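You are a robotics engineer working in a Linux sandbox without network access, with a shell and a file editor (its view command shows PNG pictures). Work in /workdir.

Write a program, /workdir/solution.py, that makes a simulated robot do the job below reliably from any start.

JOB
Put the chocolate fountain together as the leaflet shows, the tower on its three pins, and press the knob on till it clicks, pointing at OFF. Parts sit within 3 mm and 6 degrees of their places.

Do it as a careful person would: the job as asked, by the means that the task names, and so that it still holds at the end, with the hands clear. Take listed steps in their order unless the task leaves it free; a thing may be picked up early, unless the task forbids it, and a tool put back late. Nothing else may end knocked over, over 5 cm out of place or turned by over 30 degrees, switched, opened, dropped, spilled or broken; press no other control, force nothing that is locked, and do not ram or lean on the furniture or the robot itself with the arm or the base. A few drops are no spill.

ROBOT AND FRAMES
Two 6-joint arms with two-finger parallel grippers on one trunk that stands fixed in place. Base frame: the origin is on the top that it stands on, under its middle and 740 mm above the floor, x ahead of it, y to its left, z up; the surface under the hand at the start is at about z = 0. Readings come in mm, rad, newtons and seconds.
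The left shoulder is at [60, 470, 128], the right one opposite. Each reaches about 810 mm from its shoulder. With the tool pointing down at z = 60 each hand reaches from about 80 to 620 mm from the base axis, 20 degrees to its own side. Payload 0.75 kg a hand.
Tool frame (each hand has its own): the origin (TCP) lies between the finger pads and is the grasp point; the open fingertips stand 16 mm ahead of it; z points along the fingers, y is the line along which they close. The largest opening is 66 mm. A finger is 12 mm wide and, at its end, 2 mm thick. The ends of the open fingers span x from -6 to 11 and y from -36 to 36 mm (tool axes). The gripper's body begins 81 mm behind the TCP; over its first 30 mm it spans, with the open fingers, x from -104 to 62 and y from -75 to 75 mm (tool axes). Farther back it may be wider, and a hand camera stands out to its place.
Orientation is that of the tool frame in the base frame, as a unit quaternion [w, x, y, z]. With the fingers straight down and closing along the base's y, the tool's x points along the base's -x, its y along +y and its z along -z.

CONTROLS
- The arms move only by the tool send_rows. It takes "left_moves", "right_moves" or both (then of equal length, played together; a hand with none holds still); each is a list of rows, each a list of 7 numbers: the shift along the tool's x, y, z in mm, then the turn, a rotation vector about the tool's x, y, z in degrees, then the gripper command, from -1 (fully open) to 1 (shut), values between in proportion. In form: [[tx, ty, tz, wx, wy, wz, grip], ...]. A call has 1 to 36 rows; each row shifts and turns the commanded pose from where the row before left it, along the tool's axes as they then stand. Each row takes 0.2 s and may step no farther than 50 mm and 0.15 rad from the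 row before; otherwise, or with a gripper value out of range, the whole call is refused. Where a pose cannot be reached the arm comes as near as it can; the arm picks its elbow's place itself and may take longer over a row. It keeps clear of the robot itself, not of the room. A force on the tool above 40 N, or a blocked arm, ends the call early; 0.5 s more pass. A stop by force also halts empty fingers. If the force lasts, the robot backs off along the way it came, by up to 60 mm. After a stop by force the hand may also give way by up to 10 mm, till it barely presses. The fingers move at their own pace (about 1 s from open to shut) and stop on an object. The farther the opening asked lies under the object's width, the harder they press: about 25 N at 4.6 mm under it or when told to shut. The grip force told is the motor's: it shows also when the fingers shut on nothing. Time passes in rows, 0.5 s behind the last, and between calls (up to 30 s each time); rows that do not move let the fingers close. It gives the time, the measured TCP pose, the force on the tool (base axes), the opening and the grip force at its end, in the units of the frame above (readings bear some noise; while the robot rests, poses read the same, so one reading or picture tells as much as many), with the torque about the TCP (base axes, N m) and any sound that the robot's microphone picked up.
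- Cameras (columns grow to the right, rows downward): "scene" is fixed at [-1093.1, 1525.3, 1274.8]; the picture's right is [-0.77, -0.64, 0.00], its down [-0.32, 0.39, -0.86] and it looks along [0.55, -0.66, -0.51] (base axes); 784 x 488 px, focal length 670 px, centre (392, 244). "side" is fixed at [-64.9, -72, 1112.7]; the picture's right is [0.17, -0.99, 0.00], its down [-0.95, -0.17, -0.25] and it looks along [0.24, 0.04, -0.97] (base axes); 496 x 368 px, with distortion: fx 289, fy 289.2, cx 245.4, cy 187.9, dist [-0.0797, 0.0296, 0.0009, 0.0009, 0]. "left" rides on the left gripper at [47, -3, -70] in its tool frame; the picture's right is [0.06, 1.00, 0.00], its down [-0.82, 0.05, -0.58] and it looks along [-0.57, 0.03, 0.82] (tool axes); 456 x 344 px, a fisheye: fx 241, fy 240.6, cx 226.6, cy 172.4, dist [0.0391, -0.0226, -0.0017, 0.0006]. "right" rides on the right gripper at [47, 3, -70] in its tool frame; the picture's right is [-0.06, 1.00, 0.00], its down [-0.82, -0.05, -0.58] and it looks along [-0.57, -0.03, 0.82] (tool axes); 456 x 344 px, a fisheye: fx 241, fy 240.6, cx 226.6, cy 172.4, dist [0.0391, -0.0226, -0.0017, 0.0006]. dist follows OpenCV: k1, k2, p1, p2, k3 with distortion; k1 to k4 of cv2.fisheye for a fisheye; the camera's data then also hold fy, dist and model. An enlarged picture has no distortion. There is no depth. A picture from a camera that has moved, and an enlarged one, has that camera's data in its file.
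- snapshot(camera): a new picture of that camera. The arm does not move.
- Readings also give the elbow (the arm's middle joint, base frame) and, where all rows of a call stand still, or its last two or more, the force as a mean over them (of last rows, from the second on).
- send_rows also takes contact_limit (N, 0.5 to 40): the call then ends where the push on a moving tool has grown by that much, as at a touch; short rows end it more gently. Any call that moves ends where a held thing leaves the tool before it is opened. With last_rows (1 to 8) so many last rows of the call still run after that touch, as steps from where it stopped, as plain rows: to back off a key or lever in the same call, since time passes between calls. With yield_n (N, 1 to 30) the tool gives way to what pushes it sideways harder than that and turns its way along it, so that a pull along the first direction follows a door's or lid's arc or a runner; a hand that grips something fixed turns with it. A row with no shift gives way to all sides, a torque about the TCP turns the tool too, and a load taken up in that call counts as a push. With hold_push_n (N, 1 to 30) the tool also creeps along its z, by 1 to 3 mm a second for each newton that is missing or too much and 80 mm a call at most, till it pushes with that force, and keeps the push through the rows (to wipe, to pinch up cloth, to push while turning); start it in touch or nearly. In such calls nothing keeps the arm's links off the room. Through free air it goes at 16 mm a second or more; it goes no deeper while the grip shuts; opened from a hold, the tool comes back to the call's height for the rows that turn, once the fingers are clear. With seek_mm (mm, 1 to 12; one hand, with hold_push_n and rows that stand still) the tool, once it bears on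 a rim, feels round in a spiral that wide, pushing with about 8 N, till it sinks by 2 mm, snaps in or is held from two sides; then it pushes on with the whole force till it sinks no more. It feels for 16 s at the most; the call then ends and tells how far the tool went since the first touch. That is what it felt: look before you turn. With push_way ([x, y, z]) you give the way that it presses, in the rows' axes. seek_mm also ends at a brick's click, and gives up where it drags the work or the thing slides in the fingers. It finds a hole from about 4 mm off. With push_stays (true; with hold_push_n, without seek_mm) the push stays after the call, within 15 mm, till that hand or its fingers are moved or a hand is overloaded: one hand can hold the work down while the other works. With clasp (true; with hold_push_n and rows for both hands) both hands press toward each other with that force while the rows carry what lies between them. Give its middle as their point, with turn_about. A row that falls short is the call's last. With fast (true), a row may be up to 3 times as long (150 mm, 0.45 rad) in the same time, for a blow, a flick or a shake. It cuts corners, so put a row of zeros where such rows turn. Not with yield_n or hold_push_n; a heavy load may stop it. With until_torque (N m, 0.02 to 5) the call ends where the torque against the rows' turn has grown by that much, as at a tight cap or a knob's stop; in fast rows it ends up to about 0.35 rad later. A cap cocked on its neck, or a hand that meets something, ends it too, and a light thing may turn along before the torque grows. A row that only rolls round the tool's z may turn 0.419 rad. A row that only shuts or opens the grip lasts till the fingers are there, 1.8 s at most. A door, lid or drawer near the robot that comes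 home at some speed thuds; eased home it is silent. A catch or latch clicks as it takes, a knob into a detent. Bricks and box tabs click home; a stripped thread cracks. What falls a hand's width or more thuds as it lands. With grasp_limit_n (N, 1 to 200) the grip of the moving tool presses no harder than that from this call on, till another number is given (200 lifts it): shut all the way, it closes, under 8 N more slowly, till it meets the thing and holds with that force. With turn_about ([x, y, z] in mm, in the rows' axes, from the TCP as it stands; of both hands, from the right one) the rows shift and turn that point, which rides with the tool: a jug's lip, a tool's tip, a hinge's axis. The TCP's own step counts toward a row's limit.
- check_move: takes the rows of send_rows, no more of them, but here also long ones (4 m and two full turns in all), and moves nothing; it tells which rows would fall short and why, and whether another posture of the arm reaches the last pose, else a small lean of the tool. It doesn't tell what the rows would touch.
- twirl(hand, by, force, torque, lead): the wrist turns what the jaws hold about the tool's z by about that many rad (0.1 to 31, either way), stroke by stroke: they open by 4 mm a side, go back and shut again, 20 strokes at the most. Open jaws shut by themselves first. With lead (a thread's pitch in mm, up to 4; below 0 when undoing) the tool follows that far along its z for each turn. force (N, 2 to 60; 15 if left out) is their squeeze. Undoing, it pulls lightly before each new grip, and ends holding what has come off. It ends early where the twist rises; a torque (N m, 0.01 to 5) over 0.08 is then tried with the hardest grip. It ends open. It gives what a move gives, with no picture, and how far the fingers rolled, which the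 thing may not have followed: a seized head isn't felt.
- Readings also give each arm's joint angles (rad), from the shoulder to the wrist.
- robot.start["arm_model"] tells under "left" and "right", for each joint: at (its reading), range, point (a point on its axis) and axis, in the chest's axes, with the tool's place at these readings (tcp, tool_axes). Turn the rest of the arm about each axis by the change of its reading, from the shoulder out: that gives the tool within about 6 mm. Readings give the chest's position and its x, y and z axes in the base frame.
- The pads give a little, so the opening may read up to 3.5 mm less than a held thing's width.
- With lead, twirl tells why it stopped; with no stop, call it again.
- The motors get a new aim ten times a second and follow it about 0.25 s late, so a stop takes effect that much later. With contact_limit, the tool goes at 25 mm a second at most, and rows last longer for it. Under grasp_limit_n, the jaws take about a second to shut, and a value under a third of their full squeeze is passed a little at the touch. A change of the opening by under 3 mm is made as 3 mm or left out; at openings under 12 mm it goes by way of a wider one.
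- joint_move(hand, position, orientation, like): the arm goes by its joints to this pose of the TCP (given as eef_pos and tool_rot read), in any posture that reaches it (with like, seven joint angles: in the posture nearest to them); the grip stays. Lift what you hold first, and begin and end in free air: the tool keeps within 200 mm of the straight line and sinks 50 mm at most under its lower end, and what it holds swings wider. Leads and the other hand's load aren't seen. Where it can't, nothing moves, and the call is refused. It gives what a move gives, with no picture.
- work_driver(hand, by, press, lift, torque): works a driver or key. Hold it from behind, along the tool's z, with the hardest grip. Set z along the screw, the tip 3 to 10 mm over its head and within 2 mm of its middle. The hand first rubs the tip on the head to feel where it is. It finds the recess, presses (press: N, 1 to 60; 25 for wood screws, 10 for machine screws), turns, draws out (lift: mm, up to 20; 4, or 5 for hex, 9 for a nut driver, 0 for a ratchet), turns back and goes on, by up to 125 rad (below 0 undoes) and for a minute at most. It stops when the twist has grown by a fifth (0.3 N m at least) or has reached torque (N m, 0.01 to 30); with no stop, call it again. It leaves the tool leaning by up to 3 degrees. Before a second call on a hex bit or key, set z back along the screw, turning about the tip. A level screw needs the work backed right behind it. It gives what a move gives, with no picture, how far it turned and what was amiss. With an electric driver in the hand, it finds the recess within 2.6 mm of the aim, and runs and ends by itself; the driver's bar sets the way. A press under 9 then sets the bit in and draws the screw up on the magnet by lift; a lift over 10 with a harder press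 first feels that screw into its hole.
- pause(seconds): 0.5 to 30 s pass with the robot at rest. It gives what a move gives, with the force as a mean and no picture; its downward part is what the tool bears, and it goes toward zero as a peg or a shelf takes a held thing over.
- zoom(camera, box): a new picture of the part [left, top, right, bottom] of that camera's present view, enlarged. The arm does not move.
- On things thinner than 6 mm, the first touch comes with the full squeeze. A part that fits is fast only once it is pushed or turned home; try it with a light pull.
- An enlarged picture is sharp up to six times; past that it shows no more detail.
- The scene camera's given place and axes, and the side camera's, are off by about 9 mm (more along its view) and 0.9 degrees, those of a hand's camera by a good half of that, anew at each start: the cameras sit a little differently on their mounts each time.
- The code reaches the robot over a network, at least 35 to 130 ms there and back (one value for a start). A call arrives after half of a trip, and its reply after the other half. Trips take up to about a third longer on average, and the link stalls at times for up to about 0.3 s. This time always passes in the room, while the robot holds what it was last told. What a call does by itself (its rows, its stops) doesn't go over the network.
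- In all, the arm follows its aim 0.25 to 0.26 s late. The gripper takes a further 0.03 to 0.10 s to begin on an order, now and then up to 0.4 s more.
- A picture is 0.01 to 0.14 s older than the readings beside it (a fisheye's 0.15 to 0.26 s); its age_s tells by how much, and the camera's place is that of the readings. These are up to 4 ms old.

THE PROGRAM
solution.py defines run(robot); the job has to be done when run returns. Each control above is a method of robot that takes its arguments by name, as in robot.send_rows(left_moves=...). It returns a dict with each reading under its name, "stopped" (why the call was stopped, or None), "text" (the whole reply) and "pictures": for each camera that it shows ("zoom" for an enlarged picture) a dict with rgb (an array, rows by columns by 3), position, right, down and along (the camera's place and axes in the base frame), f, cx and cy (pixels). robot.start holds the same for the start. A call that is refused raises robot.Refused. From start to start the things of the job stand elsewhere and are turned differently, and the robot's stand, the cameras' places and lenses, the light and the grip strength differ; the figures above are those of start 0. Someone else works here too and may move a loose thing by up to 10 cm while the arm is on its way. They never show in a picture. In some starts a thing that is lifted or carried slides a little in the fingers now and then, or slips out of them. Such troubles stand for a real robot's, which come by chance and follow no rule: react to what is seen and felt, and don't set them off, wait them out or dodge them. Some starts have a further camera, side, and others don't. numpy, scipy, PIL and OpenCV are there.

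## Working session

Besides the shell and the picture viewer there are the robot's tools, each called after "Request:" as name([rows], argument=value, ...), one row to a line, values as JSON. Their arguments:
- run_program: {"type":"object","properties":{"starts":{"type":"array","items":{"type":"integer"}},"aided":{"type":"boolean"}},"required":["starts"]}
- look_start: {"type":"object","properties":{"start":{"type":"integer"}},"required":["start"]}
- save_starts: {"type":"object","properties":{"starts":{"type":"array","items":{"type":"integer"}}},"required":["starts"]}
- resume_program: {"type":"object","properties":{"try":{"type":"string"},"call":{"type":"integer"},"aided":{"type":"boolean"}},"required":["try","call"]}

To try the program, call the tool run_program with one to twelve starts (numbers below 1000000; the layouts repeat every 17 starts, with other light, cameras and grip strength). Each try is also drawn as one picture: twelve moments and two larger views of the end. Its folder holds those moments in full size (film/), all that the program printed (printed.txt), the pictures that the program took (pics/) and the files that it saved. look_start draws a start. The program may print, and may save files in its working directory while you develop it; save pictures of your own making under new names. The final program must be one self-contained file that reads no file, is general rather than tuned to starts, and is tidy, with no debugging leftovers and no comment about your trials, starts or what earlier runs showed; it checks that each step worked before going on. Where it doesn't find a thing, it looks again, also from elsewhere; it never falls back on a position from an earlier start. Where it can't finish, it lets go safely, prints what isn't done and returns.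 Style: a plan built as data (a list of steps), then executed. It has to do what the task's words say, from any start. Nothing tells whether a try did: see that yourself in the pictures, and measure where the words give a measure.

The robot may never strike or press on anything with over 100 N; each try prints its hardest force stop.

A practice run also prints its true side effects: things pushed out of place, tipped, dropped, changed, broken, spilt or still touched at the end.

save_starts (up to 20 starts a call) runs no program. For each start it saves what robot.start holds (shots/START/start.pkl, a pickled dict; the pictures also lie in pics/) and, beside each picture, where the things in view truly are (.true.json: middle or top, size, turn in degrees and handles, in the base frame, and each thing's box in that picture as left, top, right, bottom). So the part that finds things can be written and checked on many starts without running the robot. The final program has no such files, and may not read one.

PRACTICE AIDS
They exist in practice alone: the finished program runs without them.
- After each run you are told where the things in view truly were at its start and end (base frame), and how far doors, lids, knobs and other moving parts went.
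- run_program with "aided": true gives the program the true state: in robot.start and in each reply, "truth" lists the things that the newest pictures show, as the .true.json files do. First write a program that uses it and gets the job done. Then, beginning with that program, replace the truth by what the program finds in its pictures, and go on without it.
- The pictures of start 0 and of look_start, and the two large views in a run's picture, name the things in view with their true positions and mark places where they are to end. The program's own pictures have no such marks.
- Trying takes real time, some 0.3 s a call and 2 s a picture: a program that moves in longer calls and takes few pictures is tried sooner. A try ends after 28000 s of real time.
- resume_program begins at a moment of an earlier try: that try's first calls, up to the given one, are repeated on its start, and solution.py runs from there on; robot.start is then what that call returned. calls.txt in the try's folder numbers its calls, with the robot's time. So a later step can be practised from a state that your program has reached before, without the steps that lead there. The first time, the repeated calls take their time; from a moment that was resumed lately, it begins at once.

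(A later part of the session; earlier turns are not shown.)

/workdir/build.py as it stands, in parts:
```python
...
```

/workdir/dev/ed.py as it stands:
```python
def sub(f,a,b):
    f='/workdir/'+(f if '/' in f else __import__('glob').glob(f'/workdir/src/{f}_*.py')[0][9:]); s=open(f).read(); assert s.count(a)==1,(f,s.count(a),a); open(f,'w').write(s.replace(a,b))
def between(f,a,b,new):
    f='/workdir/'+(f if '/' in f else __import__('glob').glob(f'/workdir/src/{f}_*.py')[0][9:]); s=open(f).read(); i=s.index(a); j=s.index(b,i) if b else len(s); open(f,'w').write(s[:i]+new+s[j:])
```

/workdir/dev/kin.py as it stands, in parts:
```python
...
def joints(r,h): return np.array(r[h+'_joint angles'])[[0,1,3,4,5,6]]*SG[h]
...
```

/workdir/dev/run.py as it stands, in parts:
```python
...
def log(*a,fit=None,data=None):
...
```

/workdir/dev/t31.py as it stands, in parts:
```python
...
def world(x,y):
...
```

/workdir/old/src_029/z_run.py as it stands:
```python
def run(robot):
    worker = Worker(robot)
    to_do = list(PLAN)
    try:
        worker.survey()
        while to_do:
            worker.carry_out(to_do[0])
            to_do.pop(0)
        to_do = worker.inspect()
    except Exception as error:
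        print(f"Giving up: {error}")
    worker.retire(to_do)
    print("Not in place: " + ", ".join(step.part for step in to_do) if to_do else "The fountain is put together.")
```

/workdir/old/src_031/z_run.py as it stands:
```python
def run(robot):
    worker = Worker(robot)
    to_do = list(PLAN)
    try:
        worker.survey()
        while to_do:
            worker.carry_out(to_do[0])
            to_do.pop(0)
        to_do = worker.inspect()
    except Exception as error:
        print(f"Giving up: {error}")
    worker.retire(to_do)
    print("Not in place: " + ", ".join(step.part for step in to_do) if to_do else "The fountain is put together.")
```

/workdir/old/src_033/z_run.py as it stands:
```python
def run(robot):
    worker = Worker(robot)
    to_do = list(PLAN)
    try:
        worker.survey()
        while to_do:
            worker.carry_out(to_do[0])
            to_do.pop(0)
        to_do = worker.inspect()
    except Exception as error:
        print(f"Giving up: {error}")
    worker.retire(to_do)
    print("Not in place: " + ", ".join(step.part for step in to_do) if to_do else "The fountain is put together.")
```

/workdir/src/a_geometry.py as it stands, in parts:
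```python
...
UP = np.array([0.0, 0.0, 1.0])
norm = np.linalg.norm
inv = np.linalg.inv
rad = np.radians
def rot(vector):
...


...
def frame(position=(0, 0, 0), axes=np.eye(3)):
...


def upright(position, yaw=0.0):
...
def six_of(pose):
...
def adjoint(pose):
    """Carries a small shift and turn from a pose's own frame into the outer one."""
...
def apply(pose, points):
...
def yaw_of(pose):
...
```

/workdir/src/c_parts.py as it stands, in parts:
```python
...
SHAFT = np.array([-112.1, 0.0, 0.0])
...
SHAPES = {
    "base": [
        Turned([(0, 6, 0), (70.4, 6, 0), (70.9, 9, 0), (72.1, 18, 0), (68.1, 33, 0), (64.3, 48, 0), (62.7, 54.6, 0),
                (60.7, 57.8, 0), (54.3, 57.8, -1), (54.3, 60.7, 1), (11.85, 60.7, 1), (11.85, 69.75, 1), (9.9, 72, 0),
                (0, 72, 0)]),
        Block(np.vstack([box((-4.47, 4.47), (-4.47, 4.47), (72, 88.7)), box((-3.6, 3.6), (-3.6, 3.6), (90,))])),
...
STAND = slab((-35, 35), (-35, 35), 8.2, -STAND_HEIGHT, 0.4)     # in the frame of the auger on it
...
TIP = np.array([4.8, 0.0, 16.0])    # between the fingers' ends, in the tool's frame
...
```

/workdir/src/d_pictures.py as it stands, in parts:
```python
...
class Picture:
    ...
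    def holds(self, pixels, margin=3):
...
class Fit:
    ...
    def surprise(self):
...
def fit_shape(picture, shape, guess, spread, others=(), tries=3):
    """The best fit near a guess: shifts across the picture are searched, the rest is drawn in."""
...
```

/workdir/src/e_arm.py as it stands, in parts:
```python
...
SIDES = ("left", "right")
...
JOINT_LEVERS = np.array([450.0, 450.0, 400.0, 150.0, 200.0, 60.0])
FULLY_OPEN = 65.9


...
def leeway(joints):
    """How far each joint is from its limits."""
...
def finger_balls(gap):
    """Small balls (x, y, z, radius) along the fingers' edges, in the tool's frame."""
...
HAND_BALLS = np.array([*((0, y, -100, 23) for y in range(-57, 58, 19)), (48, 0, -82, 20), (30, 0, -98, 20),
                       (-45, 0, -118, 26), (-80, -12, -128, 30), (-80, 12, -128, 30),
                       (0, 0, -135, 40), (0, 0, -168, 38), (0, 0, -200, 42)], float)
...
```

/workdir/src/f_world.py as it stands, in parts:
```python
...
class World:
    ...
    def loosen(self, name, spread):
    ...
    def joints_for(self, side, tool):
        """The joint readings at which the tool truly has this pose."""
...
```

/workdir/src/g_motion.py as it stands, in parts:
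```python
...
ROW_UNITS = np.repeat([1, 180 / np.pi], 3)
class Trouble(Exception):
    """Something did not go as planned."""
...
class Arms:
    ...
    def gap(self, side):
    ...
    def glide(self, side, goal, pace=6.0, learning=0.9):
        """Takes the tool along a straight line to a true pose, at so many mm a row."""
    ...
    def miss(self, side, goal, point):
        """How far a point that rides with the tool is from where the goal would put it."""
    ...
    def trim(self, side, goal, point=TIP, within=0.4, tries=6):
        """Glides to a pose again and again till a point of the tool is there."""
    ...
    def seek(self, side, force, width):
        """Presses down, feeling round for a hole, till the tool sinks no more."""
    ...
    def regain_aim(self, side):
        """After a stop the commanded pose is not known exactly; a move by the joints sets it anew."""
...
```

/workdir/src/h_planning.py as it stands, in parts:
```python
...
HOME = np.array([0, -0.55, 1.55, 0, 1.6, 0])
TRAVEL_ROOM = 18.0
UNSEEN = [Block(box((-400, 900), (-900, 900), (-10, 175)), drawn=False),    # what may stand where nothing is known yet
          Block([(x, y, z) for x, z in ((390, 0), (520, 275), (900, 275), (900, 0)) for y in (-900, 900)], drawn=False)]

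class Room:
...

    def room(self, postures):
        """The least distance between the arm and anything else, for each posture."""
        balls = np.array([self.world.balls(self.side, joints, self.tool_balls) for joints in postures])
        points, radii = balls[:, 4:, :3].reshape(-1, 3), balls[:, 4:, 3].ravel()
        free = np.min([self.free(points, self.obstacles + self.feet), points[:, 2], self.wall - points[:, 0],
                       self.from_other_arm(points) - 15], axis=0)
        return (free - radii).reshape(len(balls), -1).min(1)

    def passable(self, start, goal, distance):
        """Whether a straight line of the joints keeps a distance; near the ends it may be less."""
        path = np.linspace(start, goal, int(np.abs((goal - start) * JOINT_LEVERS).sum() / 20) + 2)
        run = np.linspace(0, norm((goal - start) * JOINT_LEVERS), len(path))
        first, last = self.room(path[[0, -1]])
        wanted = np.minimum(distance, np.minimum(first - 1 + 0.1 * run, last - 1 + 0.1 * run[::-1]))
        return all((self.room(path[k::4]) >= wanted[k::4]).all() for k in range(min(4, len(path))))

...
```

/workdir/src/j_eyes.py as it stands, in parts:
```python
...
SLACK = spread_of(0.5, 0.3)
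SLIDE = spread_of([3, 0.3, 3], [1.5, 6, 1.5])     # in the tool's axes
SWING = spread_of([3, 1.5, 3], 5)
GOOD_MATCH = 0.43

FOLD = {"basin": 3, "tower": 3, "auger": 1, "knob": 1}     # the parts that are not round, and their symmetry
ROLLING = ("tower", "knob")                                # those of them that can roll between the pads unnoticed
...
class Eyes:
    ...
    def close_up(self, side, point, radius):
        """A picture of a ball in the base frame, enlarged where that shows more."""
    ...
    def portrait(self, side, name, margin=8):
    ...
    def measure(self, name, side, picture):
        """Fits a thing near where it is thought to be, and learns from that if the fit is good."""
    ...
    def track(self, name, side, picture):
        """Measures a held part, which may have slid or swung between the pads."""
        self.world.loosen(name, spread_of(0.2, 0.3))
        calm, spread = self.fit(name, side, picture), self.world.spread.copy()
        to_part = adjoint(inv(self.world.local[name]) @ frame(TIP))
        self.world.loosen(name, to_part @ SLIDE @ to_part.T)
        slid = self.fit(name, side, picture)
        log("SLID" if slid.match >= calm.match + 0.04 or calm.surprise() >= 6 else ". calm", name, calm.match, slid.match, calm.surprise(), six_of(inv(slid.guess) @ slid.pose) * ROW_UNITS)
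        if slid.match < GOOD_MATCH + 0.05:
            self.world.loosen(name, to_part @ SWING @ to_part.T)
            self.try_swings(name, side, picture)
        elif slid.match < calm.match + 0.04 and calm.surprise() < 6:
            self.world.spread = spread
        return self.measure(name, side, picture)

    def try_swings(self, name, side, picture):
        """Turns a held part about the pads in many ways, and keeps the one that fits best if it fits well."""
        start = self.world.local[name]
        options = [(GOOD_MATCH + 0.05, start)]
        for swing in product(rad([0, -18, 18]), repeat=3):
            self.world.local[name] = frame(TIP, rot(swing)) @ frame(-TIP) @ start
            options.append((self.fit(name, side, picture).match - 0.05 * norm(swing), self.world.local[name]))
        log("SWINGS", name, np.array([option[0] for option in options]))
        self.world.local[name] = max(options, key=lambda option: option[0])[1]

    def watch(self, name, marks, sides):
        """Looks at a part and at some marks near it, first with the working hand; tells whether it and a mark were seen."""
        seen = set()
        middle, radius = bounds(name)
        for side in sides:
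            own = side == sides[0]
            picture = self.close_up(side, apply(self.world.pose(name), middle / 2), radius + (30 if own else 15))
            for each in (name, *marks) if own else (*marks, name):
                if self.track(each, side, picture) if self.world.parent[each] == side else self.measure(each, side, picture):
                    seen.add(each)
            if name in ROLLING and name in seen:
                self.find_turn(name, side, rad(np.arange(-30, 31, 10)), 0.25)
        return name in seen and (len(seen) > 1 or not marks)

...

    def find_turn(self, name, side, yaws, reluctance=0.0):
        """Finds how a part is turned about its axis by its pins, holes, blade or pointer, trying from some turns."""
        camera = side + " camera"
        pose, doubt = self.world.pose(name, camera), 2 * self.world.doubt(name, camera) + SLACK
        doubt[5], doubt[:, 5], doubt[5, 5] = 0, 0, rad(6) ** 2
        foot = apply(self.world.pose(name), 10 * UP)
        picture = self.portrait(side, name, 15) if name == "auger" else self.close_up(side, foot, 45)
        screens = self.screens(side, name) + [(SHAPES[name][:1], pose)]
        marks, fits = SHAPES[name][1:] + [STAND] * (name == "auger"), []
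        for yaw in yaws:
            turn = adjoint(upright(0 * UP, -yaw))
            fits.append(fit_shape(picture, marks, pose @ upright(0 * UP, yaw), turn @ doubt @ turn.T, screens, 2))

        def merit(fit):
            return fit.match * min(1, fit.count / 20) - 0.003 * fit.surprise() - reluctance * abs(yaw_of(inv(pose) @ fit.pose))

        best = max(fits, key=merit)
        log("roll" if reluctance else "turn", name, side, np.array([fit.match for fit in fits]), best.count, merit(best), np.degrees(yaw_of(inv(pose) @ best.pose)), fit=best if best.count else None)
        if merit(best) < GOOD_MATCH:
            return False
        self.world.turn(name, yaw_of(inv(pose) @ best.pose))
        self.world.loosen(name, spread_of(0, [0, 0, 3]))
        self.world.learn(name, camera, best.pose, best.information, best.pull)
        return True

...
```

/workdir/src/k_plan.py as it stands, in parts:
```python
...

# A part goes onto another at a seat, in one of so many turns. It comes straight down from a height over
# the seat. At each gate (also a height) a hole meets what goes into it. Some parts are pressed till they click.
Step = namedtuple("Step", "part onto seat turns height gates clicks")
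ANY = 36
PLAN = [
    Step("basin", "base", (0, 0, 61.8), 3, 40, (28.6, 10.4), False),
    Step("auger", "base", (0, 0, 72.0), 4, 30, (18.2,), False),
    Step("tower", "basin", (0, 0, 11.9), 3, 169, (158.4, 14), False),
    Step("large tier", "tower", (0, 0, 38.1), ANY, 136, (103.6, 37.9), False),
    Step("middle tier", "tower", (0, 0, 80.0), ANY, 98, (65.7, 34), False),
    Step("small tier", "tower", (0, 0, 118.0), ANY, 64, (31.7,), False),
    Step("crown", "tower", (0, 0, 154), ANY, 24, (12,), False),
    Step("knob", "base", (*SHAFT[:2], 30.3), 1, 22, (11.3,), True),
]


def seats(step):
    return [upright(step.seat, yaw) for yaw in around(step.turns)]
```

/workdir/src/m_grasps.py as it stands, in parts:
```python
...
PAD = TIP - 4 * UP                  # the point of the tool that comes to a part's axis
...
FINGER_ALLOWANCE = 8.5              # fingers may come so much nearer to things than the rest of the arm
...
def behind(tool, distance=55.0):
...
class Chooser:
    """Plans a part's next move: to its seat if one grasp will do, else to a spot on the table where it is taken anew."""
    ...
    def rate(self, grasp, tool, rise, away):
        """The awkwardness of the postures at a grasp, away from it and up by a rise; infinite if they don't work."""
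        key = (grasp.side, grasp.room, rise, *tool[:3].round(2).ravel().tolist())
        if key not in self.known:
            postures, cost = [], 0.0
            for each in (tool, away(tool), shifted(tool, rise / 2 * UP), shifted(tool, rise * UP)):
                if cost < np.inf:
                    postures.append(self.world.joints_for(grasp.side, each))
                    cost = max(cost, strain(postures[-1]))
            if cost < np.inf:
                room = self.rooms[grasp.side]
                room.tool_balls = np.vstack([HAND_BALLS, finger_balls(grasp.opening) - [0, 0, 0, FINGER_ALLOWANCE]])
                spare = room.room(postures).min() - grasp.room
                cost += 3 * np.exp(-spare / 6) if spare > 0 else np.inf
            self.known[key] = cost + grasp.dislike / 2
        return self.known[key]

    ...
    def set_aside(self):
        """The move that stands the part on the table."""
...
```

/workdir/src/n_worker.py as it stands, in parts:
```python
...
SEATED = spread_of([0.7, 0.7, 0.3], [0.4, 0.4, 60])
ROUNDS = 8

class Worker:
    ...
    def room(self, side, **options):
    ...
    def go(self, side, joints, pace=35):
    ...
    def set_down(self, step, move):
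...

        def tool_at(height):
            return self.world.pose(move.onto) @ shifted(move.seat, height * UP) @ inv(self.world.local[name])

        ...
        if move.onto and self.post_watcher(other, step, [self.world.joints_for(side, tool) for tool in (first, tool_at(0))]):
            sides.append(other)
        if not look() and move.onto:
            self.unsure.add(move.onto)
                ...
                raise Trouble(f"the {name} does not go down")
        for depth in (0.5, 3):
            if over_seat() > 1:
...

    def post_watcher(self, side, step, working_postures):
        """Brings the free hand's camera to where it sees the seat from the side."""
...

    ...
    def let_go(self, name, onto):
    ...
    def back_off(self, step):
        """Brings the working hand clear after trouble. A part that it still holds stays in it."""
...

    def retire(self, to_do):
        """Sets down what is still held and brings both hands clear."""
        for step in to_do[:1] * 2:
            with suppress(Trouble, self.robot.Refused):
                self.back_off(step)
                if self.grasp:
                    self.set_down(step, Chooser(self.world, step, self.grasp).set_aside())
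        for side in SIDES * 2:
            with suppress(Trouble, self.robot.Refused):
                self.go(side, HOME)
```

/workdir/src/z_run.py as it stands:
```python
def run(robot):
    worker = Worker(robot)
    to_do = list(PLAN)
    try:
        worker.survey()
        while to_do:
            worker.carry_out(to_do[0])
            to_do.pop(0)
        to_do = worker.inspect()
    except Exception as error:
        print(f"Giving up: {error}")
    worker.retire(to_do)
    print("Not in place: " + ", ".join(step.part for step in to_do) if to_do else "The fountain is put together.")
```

```bash
cd /workdir/dev && python - <<'E'
from ed import *
# eyes
sub('j','GOOD_MATCH = 0.43\n','GOOD_MATCH = 0.43\nSURE_MATCH = 0.62\n')
between('j','        if slid.match < GOOD_MATCH + 0.05:','    def watch(','''        if slid.match < calm.match + 0.04 and calm.surprise() < 6:
            self.world.spread = spread
        if slid.match < SURE_MATCH or slid.surprise() > 12:
            self.try_swings(name, side, picture, to_part @ (SLIDE + SWING) @ to_part.T, max(slid.match, GOOD_MATCH) + 0.05)
        return self.measure(name, side, picture)

    def try_swings(self, name, side, picture, looseness, to_beat):
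        """Turns a held part about the pads in many ways, and keeps the one that fits best if it beats a match."""
        start = self.world.local[name]
        options = [(to_beat, start, self.world.spread.copy())]
        self.world.loosen(name, looseness)
        for swing in product(rad([0, -18, 18]), repeat=3):
            self.world.local[name] = frame(TIP, rot(swing)) @ frame(-TIP) @ start
            options.append((self.fit(name, side, picture).match - 0.05 * norm(swing), self.world.local[name], self.world.spread))
        log("SWINGS", name, np.argmax([option[0] for option in options]), np.array([option[0] for option in options]))
        _, self.world.local[name], self.world.spread = max(options, key=lambda option: option[0])

''')
sub('j','rad(np.arange(-30, 31, 10)), 0.25)','rad(np.arange(-30, 31, 10)), 0.15)')
between('j','    def find_turn(','        self.world.turn(name','''    def find_turn(self, name, side, yaws, loyalty=0.0):
        """Finds how a part is turned about its axis by its pins, holes, blade or pointer.

        It tries from some turns; that which the part is thought to have counts more by the loyalty.
        """
        camera = side + " camera"
        pose, doubt = self.world.pose(name, camera), 2 * self.world.doubt(name, camera) + SLACK
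        doubt[5], doubt[:, 5], doubt[5, 5] = 0, 0, rad(6) ** 2
        foot = apply(self.world.pose(name), 10 * UP)
        picture = self.portrait(side, name, 15) if name == "auger" else self.close_up(side, foot, 45)
        screens = self.screens(side, name) + [(SHAPES[name][:1], pose)]
        on_stand = name == "auger" and norm(self.world.pose(name, "stand")[:2, 3]) < 15
        marks, options = SHAPES[name][1:] + [STAND] * int(on_stand), []
        for yaw in yaws:
            turn = adjoint(upright(0 * UP, -yaw))
            fit = fit_shape(picture, marks, pose @ upright(0 * UP, yaw), turn @ doubt @ turn.T, screens, 2)
            options.append((fit.match * min(1, fit.count / 20) - 0.003 * fit.surprise(), yaw, fit))
        merit, _, best = max(options, key=lambda option: option[0] + loyalty * (option[1] == 0))
        log("roll" if loyalty else "turn", name, side, np.array([option[0] for option in options]), best.count, merit, np.degrees(yaw_of(inv(pose) @ best.pose)), fit=best if best.count else None)
        if merit < GOOD_MATCH:
            return False
''')
# plan
between('k','# A part goes onto','\n\ndef seats','''# A part goes onto another at a seat, in one of so many turns. It comes straight down from a height over
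# the seat. At each gate (also a height) a hole meets what goes into it. Where it sticks there, it may be
# tried with some twists (degrees). Some parts are pressed till they click.
Step = namedtuple("Step", "part onto seat turns height gates twists clicks", defaults=((), False))
ANY = 36
PLAN = [
    Step("basin", "base", (0, 0, 61.8), 3, 40, (28.6, 10.4)),
    Step("auger", "base", (0, 0, 72.0), 4, 30, (18.2,), twists=(6, -6, -12, 12, 18, -18)),
    Step("tower", "basin", (0, 0, 11.9), 3, 169, (158.4, 14)),
    Step("large tier", "tower", (0, 0, 38.1), ANY, 136, (103.6, 37.9)),
    Step("middle tier", "tower", (0, 0, 80.0), ANY, 98, (65.7, 34)),
    Step("small tier", "tower", (0, 0, 118.0), ANY, 64, (31.7,)),
    Step("crown", "tower", (0, 0, 154), ANY, 24, (12,)),
    Step("knob", "base", (*SHAFT[:2], 30.3), 1, 22, (11.3,), clicks=True),
]
''')
E
sed -n '/def set_down/,/def post_watcher/p' ../src/n_worker.py | head -5; grep -n "FINGER_ALLOWANCE\|0.04" ../src/*.py | cut -c1-170
```

```text
    def set_down(self, step, move):
        name, side, other = step.part, move.grasp.side, OTHER[move.grasp.side]
        height, gates = (step.height, step.gates) if move.onto else (LIFT, ())
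        marks = [move.onto] + [each.part for each in PLAN[:PLAN.index(step)] if each.onto == move.onto == "tower"][-1:]
        sides = [side]
../src/g_motion.py:113:        if min(leeway(joints).min() for joints in path) < -0.04 or (path[:, 4] * self.world.joints[side][4] < 0).any():
../src/j_eyes.py:95:        log("SLID" if slid.match >= calm.match + 0.04 or calm.surprise() >= 6 else ". calm", name, calm.match, slid.match, calm.surprise(), six_of(inv
../src/j_eyes.py:96:        if slid.match < calm.match + 0.04 and calm.surprise() < 6:
../src/m_grasps.py:7:FINGER_ALLOWANCE = 8.5              # fingers may come so much nearer to things than the rest of the arm
../src/m_grasps.py:83:                room.tool_balls = np.vstack([HAND_BALLS, finger_balls(grasp.opening) - [0, 0, 0, FINGER_ALLOWANCE]])
```

```bash
cd /workdir/dev && python - <<'E'
from ed import *
sub('k','''# the seat. At each gate (also a height) a hole meets what goes into it. Where it sticks there, it may be
# tried with some twists (degrees). Some parts are pressed till they click.
Step = namedtuple("Step", "part onto seat turns height gates twists clicks", defaults=((), False))''','''# the seat. At each gate (also a height) a hole meets what goes into it; there it is tried with one twist
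# (degrees) after another till it sinks. Some parts are pressed till they click.
Step = namedtuple("Step", "part onto seat turns height gates twists clicks", defaults=((0, 0), False))''')
sub('k','twists=(6, -6, -12, 12, 18, -18)','twists=(0, 0, 7, -7, 14, -14)')
sub('e','FULLY_OPEN = 65.9\n','OVERREACH = 0.04                                                # by so much these limits may be passed at need\nFULLY_OPEN = 65.9\n')
sub('g','''        if min(leeway(joints).min() for joints in path) < -0.04 or (path[:, 4] * self.world.joints[side][4] < 0).any():
''','''        now = self.world.joints[side]
        least = np.minimum(-OVERREACH, leeway(now) - 0.01)
        if any((leeway(joints) < least).any() or joints[4] * now[4] < 0 for joints in path):
''')
sub('m','FINGER_ALLOWANCE = 8.5              # fingers may come so much nearer to things than the rest of the arm\n','')
sub('h','TRAVEL_ROOM = 18.0\n','TRAVEL_ROOM = 18.0\nFINGER_ALLOWANCE = 8.5      # at work, fingers may come so much nearer to things than the rest of the arm\n')
sub('h','''    def room(self, postures):
        """The least distance between the arm and anything else, for each posture."""
        balls = np.array([self.world.balls(self.side, joints, self.tool_balls) for joints in postures])
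''','''    def room(self, postures, tool_balls=None):
        """The least distance between the arm and anything else, for each posture."""
        tool_balls = self.tool_balls if tool_balls is None else tool_balls
        balls = np.array([self.world.balls(self.side, joints, tool_balls) for joints in postures])
''')
sub('h','''    def passable(''','''    def working_room(self, postures, gap):
        """The least room in some postures at a part, leaving out what the hand holds."""
        return self.room(postures, np.vstack([HAND_BALLS, finger_balls(gap) - [0, 0, 0, FINGER_ALLOWANCE]])).min()

    def passable(''')
sub('m','''                room = self.rooms[grasp.side]
                room.tool_balls = np.vstack([HAND_BALLS, finger_balls(grasp.opening) - [0, 0, 0, FINGER_ALLOWANCE]])
                spare = room.room(postures).min() - grasp.room
''','''                spare = self.rooms[grasp.side].working_room(postures, grasp.opening) - grasp.room
''')
sub('n','ROUNDS = 8','ROUNDS = 12')
between('n','        def tool_at(height):','        for depth in (0.5, 3):','''        def tool_at(height, twist=0.0):
            return self.world.pose(move.onto) @ move.seat @ upright(height * UP, twist) @ inv(self.world.local[name])

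        def over_seat():
            return (inv(move.seat) @ self.world.pose(name, move.onto))[2, 3]

        def look():
            seen = self.eyes.watch(name, marks if move.onto else [], sides)
            log("look", seen, six_of(inv(move.seat) @ self.world.pose(name, move.onto)) * ROW_UNITS, self.arms.gap(side))
            return seen

        def pass_gate(gate, twist):
            if not 0 < over_seat() - gate < 15:
                self.arms.glide(side, tool_at(gate + 5, twist))
                look()
            self.arms.trim(side, tool_at(gate + 3, twist), self.world.local[name][:3, 3], 0.5, 5)
            log("at gate", six_of(inv(move.seat) @ self.world.pose(name, move.onto)) * ROW_UNITS)
            for depth in (4, 7):
                if over_seat() > gate - 3:
                    self.arms.glide(side, tool_at(gate - depth, twist), 2, 0)
            look()
            if over_seat() > gate - 2.5:
                self.arms.seek(side, 6, 3)
                look()
                self.arms.regain_aim(side)
            if over_seat() > gate - 2.5:
                return False
            self.world.turn(name, -twist)
            return True

        def first():
            return behind(tool_at(0)) if step.clicks and move.onto else tool_at(height)

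        postures = self.check_hold(name, first(), tool_at(0))
        if norm(self.arms.miss(side, first(), PAD)) > 20:
            self.go(other, HOME)
            self.go(side, postures[0], 25)
        if move.onto and self.post_watcher(other, step, postures):
            sides.append(other)
        seen = look()
        self.check_hold(name, tool_at(0), *(tool_at(gate + 5) for gate in gates))
        self.tries_with_grasp += 1
        if move.onto and not seen:
            self.unsure.add(move.onto)
            raise Trouble(f"the {name} and the {move.onto} are not seen together")
        for gate in gates:
            if over_seat() > gate - 2.5 and not any(pass_gate(gate, twist) for twist in rad(step.twists)):
                raise Trouble(f"the {name} does not go down")
''')
sub('n','''    def post_watcher(''','''    def check_hold(self, name, *tools):
        """The postures for some poses of the working hand, which a part that has slid may put out of its reach."""
        grasp = self.grasp
        postures = [self.world.joints_for(grasp.side, tool) for tool in tools]
        spare = self.room(grasp.side, other_postures=[HOME]).working_room(postures, grasp.opening) - grasp.room
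        log("hold", name, spare, min(leeway(joints).min() for joints in postures))
        if spare < -6 or min(leeway(joints).min() for joints in postures) < -OVERREACH:
            raise Trouble(f"the {name} has slid too far in the fingers")
        return postures

    def post_watcher(''')
between('n','    def retire(','        for side in SIDES * 2:','''    def retire(self, to_do):
        """Lets go of what is still held, on the table or else where it comes to bear, and brings both hands clear."""
        for step in to_do[:1] * 2:
            with suppress(Trouble, self.robot.Refused):
                self.back_off(step)
                if self.grasp:
                    self.set_down(step, Chooser(self.world, step, self.grasp).set_aside())
        if self.grasp:
            with suppress(Trouble, self.robot.Refused):
                for _ in range(4):
                    self.arms.seek(self.grasp.side, 3, 1)
                self.let_go(to_do[0].part, None)
''')
E
cd ..; python build.py; sed -n '/def set_down/,/def check_hold/p' src/n_worker.py | tail -22
```

```text
        if move.onto and not seen:
            self.unsure.add(move.onto)
            raise Trouble(f"the {name} and the {move.onto} are not seen together")
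        for gate in gates:
            if over_seat() > gate - 2.5 and not any(pass_gate(gate, twist) for twist in rad(step.twists)):
                raise Trouble(f"the {name} does not go down")
        for depth in (0.5, 3):
            if over_seat() > 1:
                self.arms.glide(side, tool_at(-depth), 4, 0)
        look()
        if step.clicks and move.onto:
            self.press(side)
        elif over_seat() > 2:
            self.arms.push(side, 5)
            look()
            if over_seat() > 2.5:
                raise Trouble(f"the {name} does not go home")
        self.let_go(name, move.onto)
        if not look():
            self.unsure.add(name)

    def check_hold(self, name, *tools):
```

Request:
run_program(starts=[417,418,420,421])

```text
start 417: the program ran to its end; ended at 993 s after 493 calls; force stops 0; side effects: none; picture: runs/037_start417/film.png
truly, at the start (base frame, mm): fountain basin middle [277.0, 436.0, 17.0], turned -90.0 degrees; fountain auger middle [479.0, 297.0, 92.0], turned -91.0 degrees; fountain tower middle [617.0, 357.0, 83.0], turned -11.0 degrees; large fountain tier middle [160.0, -4.0, 19.0], turned 15.0 degrees; middle fountain tier middle [459.0, -1.0, 17.0], turned 11.0 degrees; small fountain tier middle [321.0, -219.0, 15.0], turned 133.0 degrees; fountain crown middle [494.0, -153.0, 14.0], turned 164.0 degrees; fountain knob middle [176.0, 237.0, 9.0], turned 101.0 degrees; fountain base middle [373.0, 150.0, 45.0], turned -90.0 degrees; auger stand middle [479.0, 297.0, 13.0], turned -91.0 degrees; leaflet middle [673.0, -138.0, 133.0], turned -93.0 degrees
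truly, at the end (base frame, mm): fountain basin middle [410.0, 150.0, 79.0], turned -90.0 degrees; fountain auger middle [410.0, 150.0, 152.0], turned -90.0 degrees; fountain tower middle [410.0, 149.0, 157.0], turned -90.0 degrees; large fountain tier middle [410.0, 149.0, 131.0], turned 75.0 degrees; middle fountain tier middle [410.0, 149.0, 171.0], turned -38.0 degrees; small fountain tier middle [410.0, 150.0, 207.0], turned 137.0 degrees; fountain crown middle [410.0, 150.0, 242.0], turned -136.0 degrees; fountain knob middle [298.0, 150.0, 39.0], turned -90.0 degrees
tower: the tower has slid too far in the fingers
middle tier: the left arm stopped short: stopped in row 12 (left hand): the held thing left the tool; the commanded pose is now the measured one
crown: the crown is not where it was
knob: the knob has slid too far in the fingers

start 418: the program ran to its end; ended at 898 s after 454 calls; force stops 0; side effects: none; picture: runs/037_start418/film.png
truly, at the start (base frame, mm): fountain basin middle [253.0, 362.0, 17.0], turned -90.0 degrees; fountain auger middle [427.0, 292.0, 92.0], turned -80.0 degrees; fountain tower middle [426.0, 461.0, 83.0], turned -135.0 degrees; large fountain tier middle [173.0, -22.0, 19.0], turned 25.0 degrees; middle fountain tier middle [478.0, 127.0, 17.0], turned -11.0 degrees; small fountain tier middle [152.0, -226.0, 15.0], turned -14.0 degrees; fountain crown middle [286.0, -219.0, 14.0], turned 146.0 degrees; fountain knob middle [124.0, 320.0, 9.0], turned 69.0 degrees; leaflet middle [572.0, -200.0, 133.0], turned -87.0 degrees; auger stand middle [427.0, 292.0, 13.0], turned -80.0 degrees; fountain base middle [273.0, 150.0, 45.0], turned -90.0 degrees
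truly, at the end (base frame, mm): fountain basin middle [309.0, 150.0, 79.0], turned -90.0 degrees; fountain auger middle [310.0, 150.0, 152.0], turned -90.0 degrees; fountain tower middle [309.0, 151.0, 157.0], turned 150.0 degrees; large fountain tier middle [309.0, 150.0, 131.0], turned 54.0 degrees; middle fountain tier middle [309.0, 151.0, 171.0], turned 19.0 degrees; small fountain tier middle [308.0, 150.0, 207.0], turned -84.0 degrees; fountain crown middle [309.0, 150.0, 242.0], turned 105.0 degrees; fountain knob middle [198.0, 150.0, 39.0], turned -89.0 degrees
knob: the knob is not where it was

start 420: the program ran to its end; ended at 826 s after 429 calls; force stops 0; side effects: none; picture: runs/037_start420/film.png
truly, at the start (base frame, mm): fountain basin middle [342.0, 450.0, 17.0], turned -80.0 degrees; fountain auger middle [579.0, 237.0, 92.0], turned -78.0 degrees; fountain tower middle [612.0, 362.0, 83.0], turned 176.0 degrees; large fountain tier middle [239.0, -43.0, 19.0], turned -104.0 degrees; middle fountain tier middle [434.0, -86.0, 17.0], turned -75.0 degrees; small fountain tier middle [229.0, -203.0, 15.0], turned -80.0 degrees; fountain crown middle [346.0, -212.0, 14.0], turned 162.0 degrees; fountain knob middle [174.0, 216.0, 9.0], turned -64.0 degrees; fountain base middle [373.0, 150.0, 45.0], turned -90.0 degrees; auger stand middle [579.0, 237.0, 13.0], turned -78.0 degrees; leaflet middle [651.0, -144.0, 133.0], turned -89.0 degrees
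truly, at the end (base frame, mm): fountain basin middle [409.0, 150.0, 79.0], turned -90.0 degrees; fountain auger middle [410.0, 150.0, 152.0], turned -90.0 degrees; fountain tower middle [409.0, 149.0, 157.0], turned 150.0 degrees; large fountain tier middle [409.0, 149.0, 131.0], turned -63.0 degrees; middle fountain tier middle [409.0, 149.0, 171.0], turned -75.0 degrees; small fountain tier middle [409.0, 149.0, 207.0], turned -40.0 degrees; fountain crown middle [410.0, 149.0, 242.0], turned 172.0 degrees; fountain knob middle [298.0, 150.0, 39.0], turned -90.0 degrees

start 421: the program ran to its end; ended at 755 s after 390 calls; force stops 0; side effects: none; picture: runs/037_start421/film.png
truly, at the start (base frame, mm): fountain basin middle [322.0, 412.0, 17.0], turned 57.0 degrees; fountain auger middle [503.0, 306.0, 92.0], turned -82.0 degrees; fountain tower middle [508.0, 455.0, 83.0], turned 17.0 degrees; large fountain tier middle [183.0, -22.0, 19.0], turned 12.0 degrees; middle fountain tier middle [571.0, 171.0, 17.0], turned -72.0 degrees; small fountain tier middle [304.0, -206.0, 15.0], turned 24.0 degrees; fountain crown middle [449.0, -160.0, 14.0], turned -20.0 degrees; fountain knob middle [251.0, 256.0, 9.0], turned -21.0 degrees; auger stand middle [503.0, 306.0, 13.0], turned -82.0 degrees; fountain base middle [373.0, 150.0, 45.0], turned -90.0 degrees; leaflet middle [645.0, -181.0, 133.0], turned -79.0 degrees
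truly, at the end (base frame, mm): fountain basin middle [410.0, 151.0, 79.0], turned 30.0 degrees; fountain auger middle [410.0, 150.0, 152.0], turned -90.0 degrees; fountain tower middle [409.0, 150.0, 157.0], turned 30.0 degrees; large fountain tier middle [409.0, 150.0, 131.0], turned 82.0 degrees; middle fountain tier middle [409.0, 151.0, 171.0], turned -32.0 degrees; small fountain tier middle [409.0, 151.0, 207.0], turned 48.0 degrees; fountain crown middle [409.0, 150.0, 242.0], turned -20.0 degrees; fountain knob middle [298.0, 150.0, 39.0], turned -90.0 degrees
tower: the tower has slid too far in the fingers
```

```bash
cd /workdir && ls && cat dev/over.py && cat build.py && ls runs | tail -20
```

```text
build.py
dev
old
pics
runs
shots
solution.py
src
start0
v
_grip=Worker.grip; DONE=set()
def grip(self,name,grasp):
    if name in DONE: return _grip(self,name,grasp)
    DONE.add(name)
    rng=np.random.default_rng(int(abs(self.world.pose(name)[0,3])*1000))
    for _ in range(20):
        swing=rng.choice([-1,1])*rng.uniform(8,15); roll=rng.choice([-1,1])*rng.uniform(8,15)*(name in ROLLING); up=rng.uniform(-2,2)
        real=grasp._replace(pose=upright(up*UP,rad(roll))@grasp.pose@frame(PAD,rot_y(rad(swing)))@frame(-PAD))
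        c=Chooser(self.world,[s for s in PLAN if s.part==name][0],None)
        if c.rate(real,self.world.pose(name)@real.pose,LIFT,hover)<np.inf and min((b.distance(apply(real.pose,HAND_BALLS[:,:3]))-HAND_BALLS[:,3]).min() for b in BULKS[name])>4: break
    else: return _grip(self,name,grasp)
    log('INJECT',name,swing,roll,up)
    _grip(self,name,real)
    self.grasp=grasp
    self.world.local[name]=inv(grasp.pose)@real.pose@self.world.local[name]
Worker.grip=grip
"""python build.py [last=8] [state file to resume from]   |   python build.py final"""
import glob,sys,re,pickle
parts=[open(f).read().strip('\n') for f in sorted(glob.glob('/workdir/src/[a-y]_*.py'))]
a=sys.argv[1:]
if a[:1]==['final']:
    text='\n\n\n'.join(parts+[open('/workdir/src/z_run.py').read().strip('\n')])+'\n'
    text=re.sub(r'^ *log\(.*\n','',text,flags=re.M)
else:
    res=a[1] if len(a)>1 else None
    if res: res='/workdir/'+res; print('resume at call',pickle.load(open(res,'rb'))['n'])
    text='\n\n\n'.join(parts+[f'LAST={int(a[0]) if a else 8}; RESUME={res!r}',open('/workdir/dev/run.py').read(),open('/workdir/dev/over.py').read()])
open('/workdir/solution.py','w').write(text)
033_start411
033_start412
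033_start413
033_start414
033_start415
033_start416
034_start309
035_start428
035_start445
035_start462
035_start479
035_start496
036_start417
036_start418
036_start419
036_start420
037_start417
037_start418
037_start420
037_start421
```

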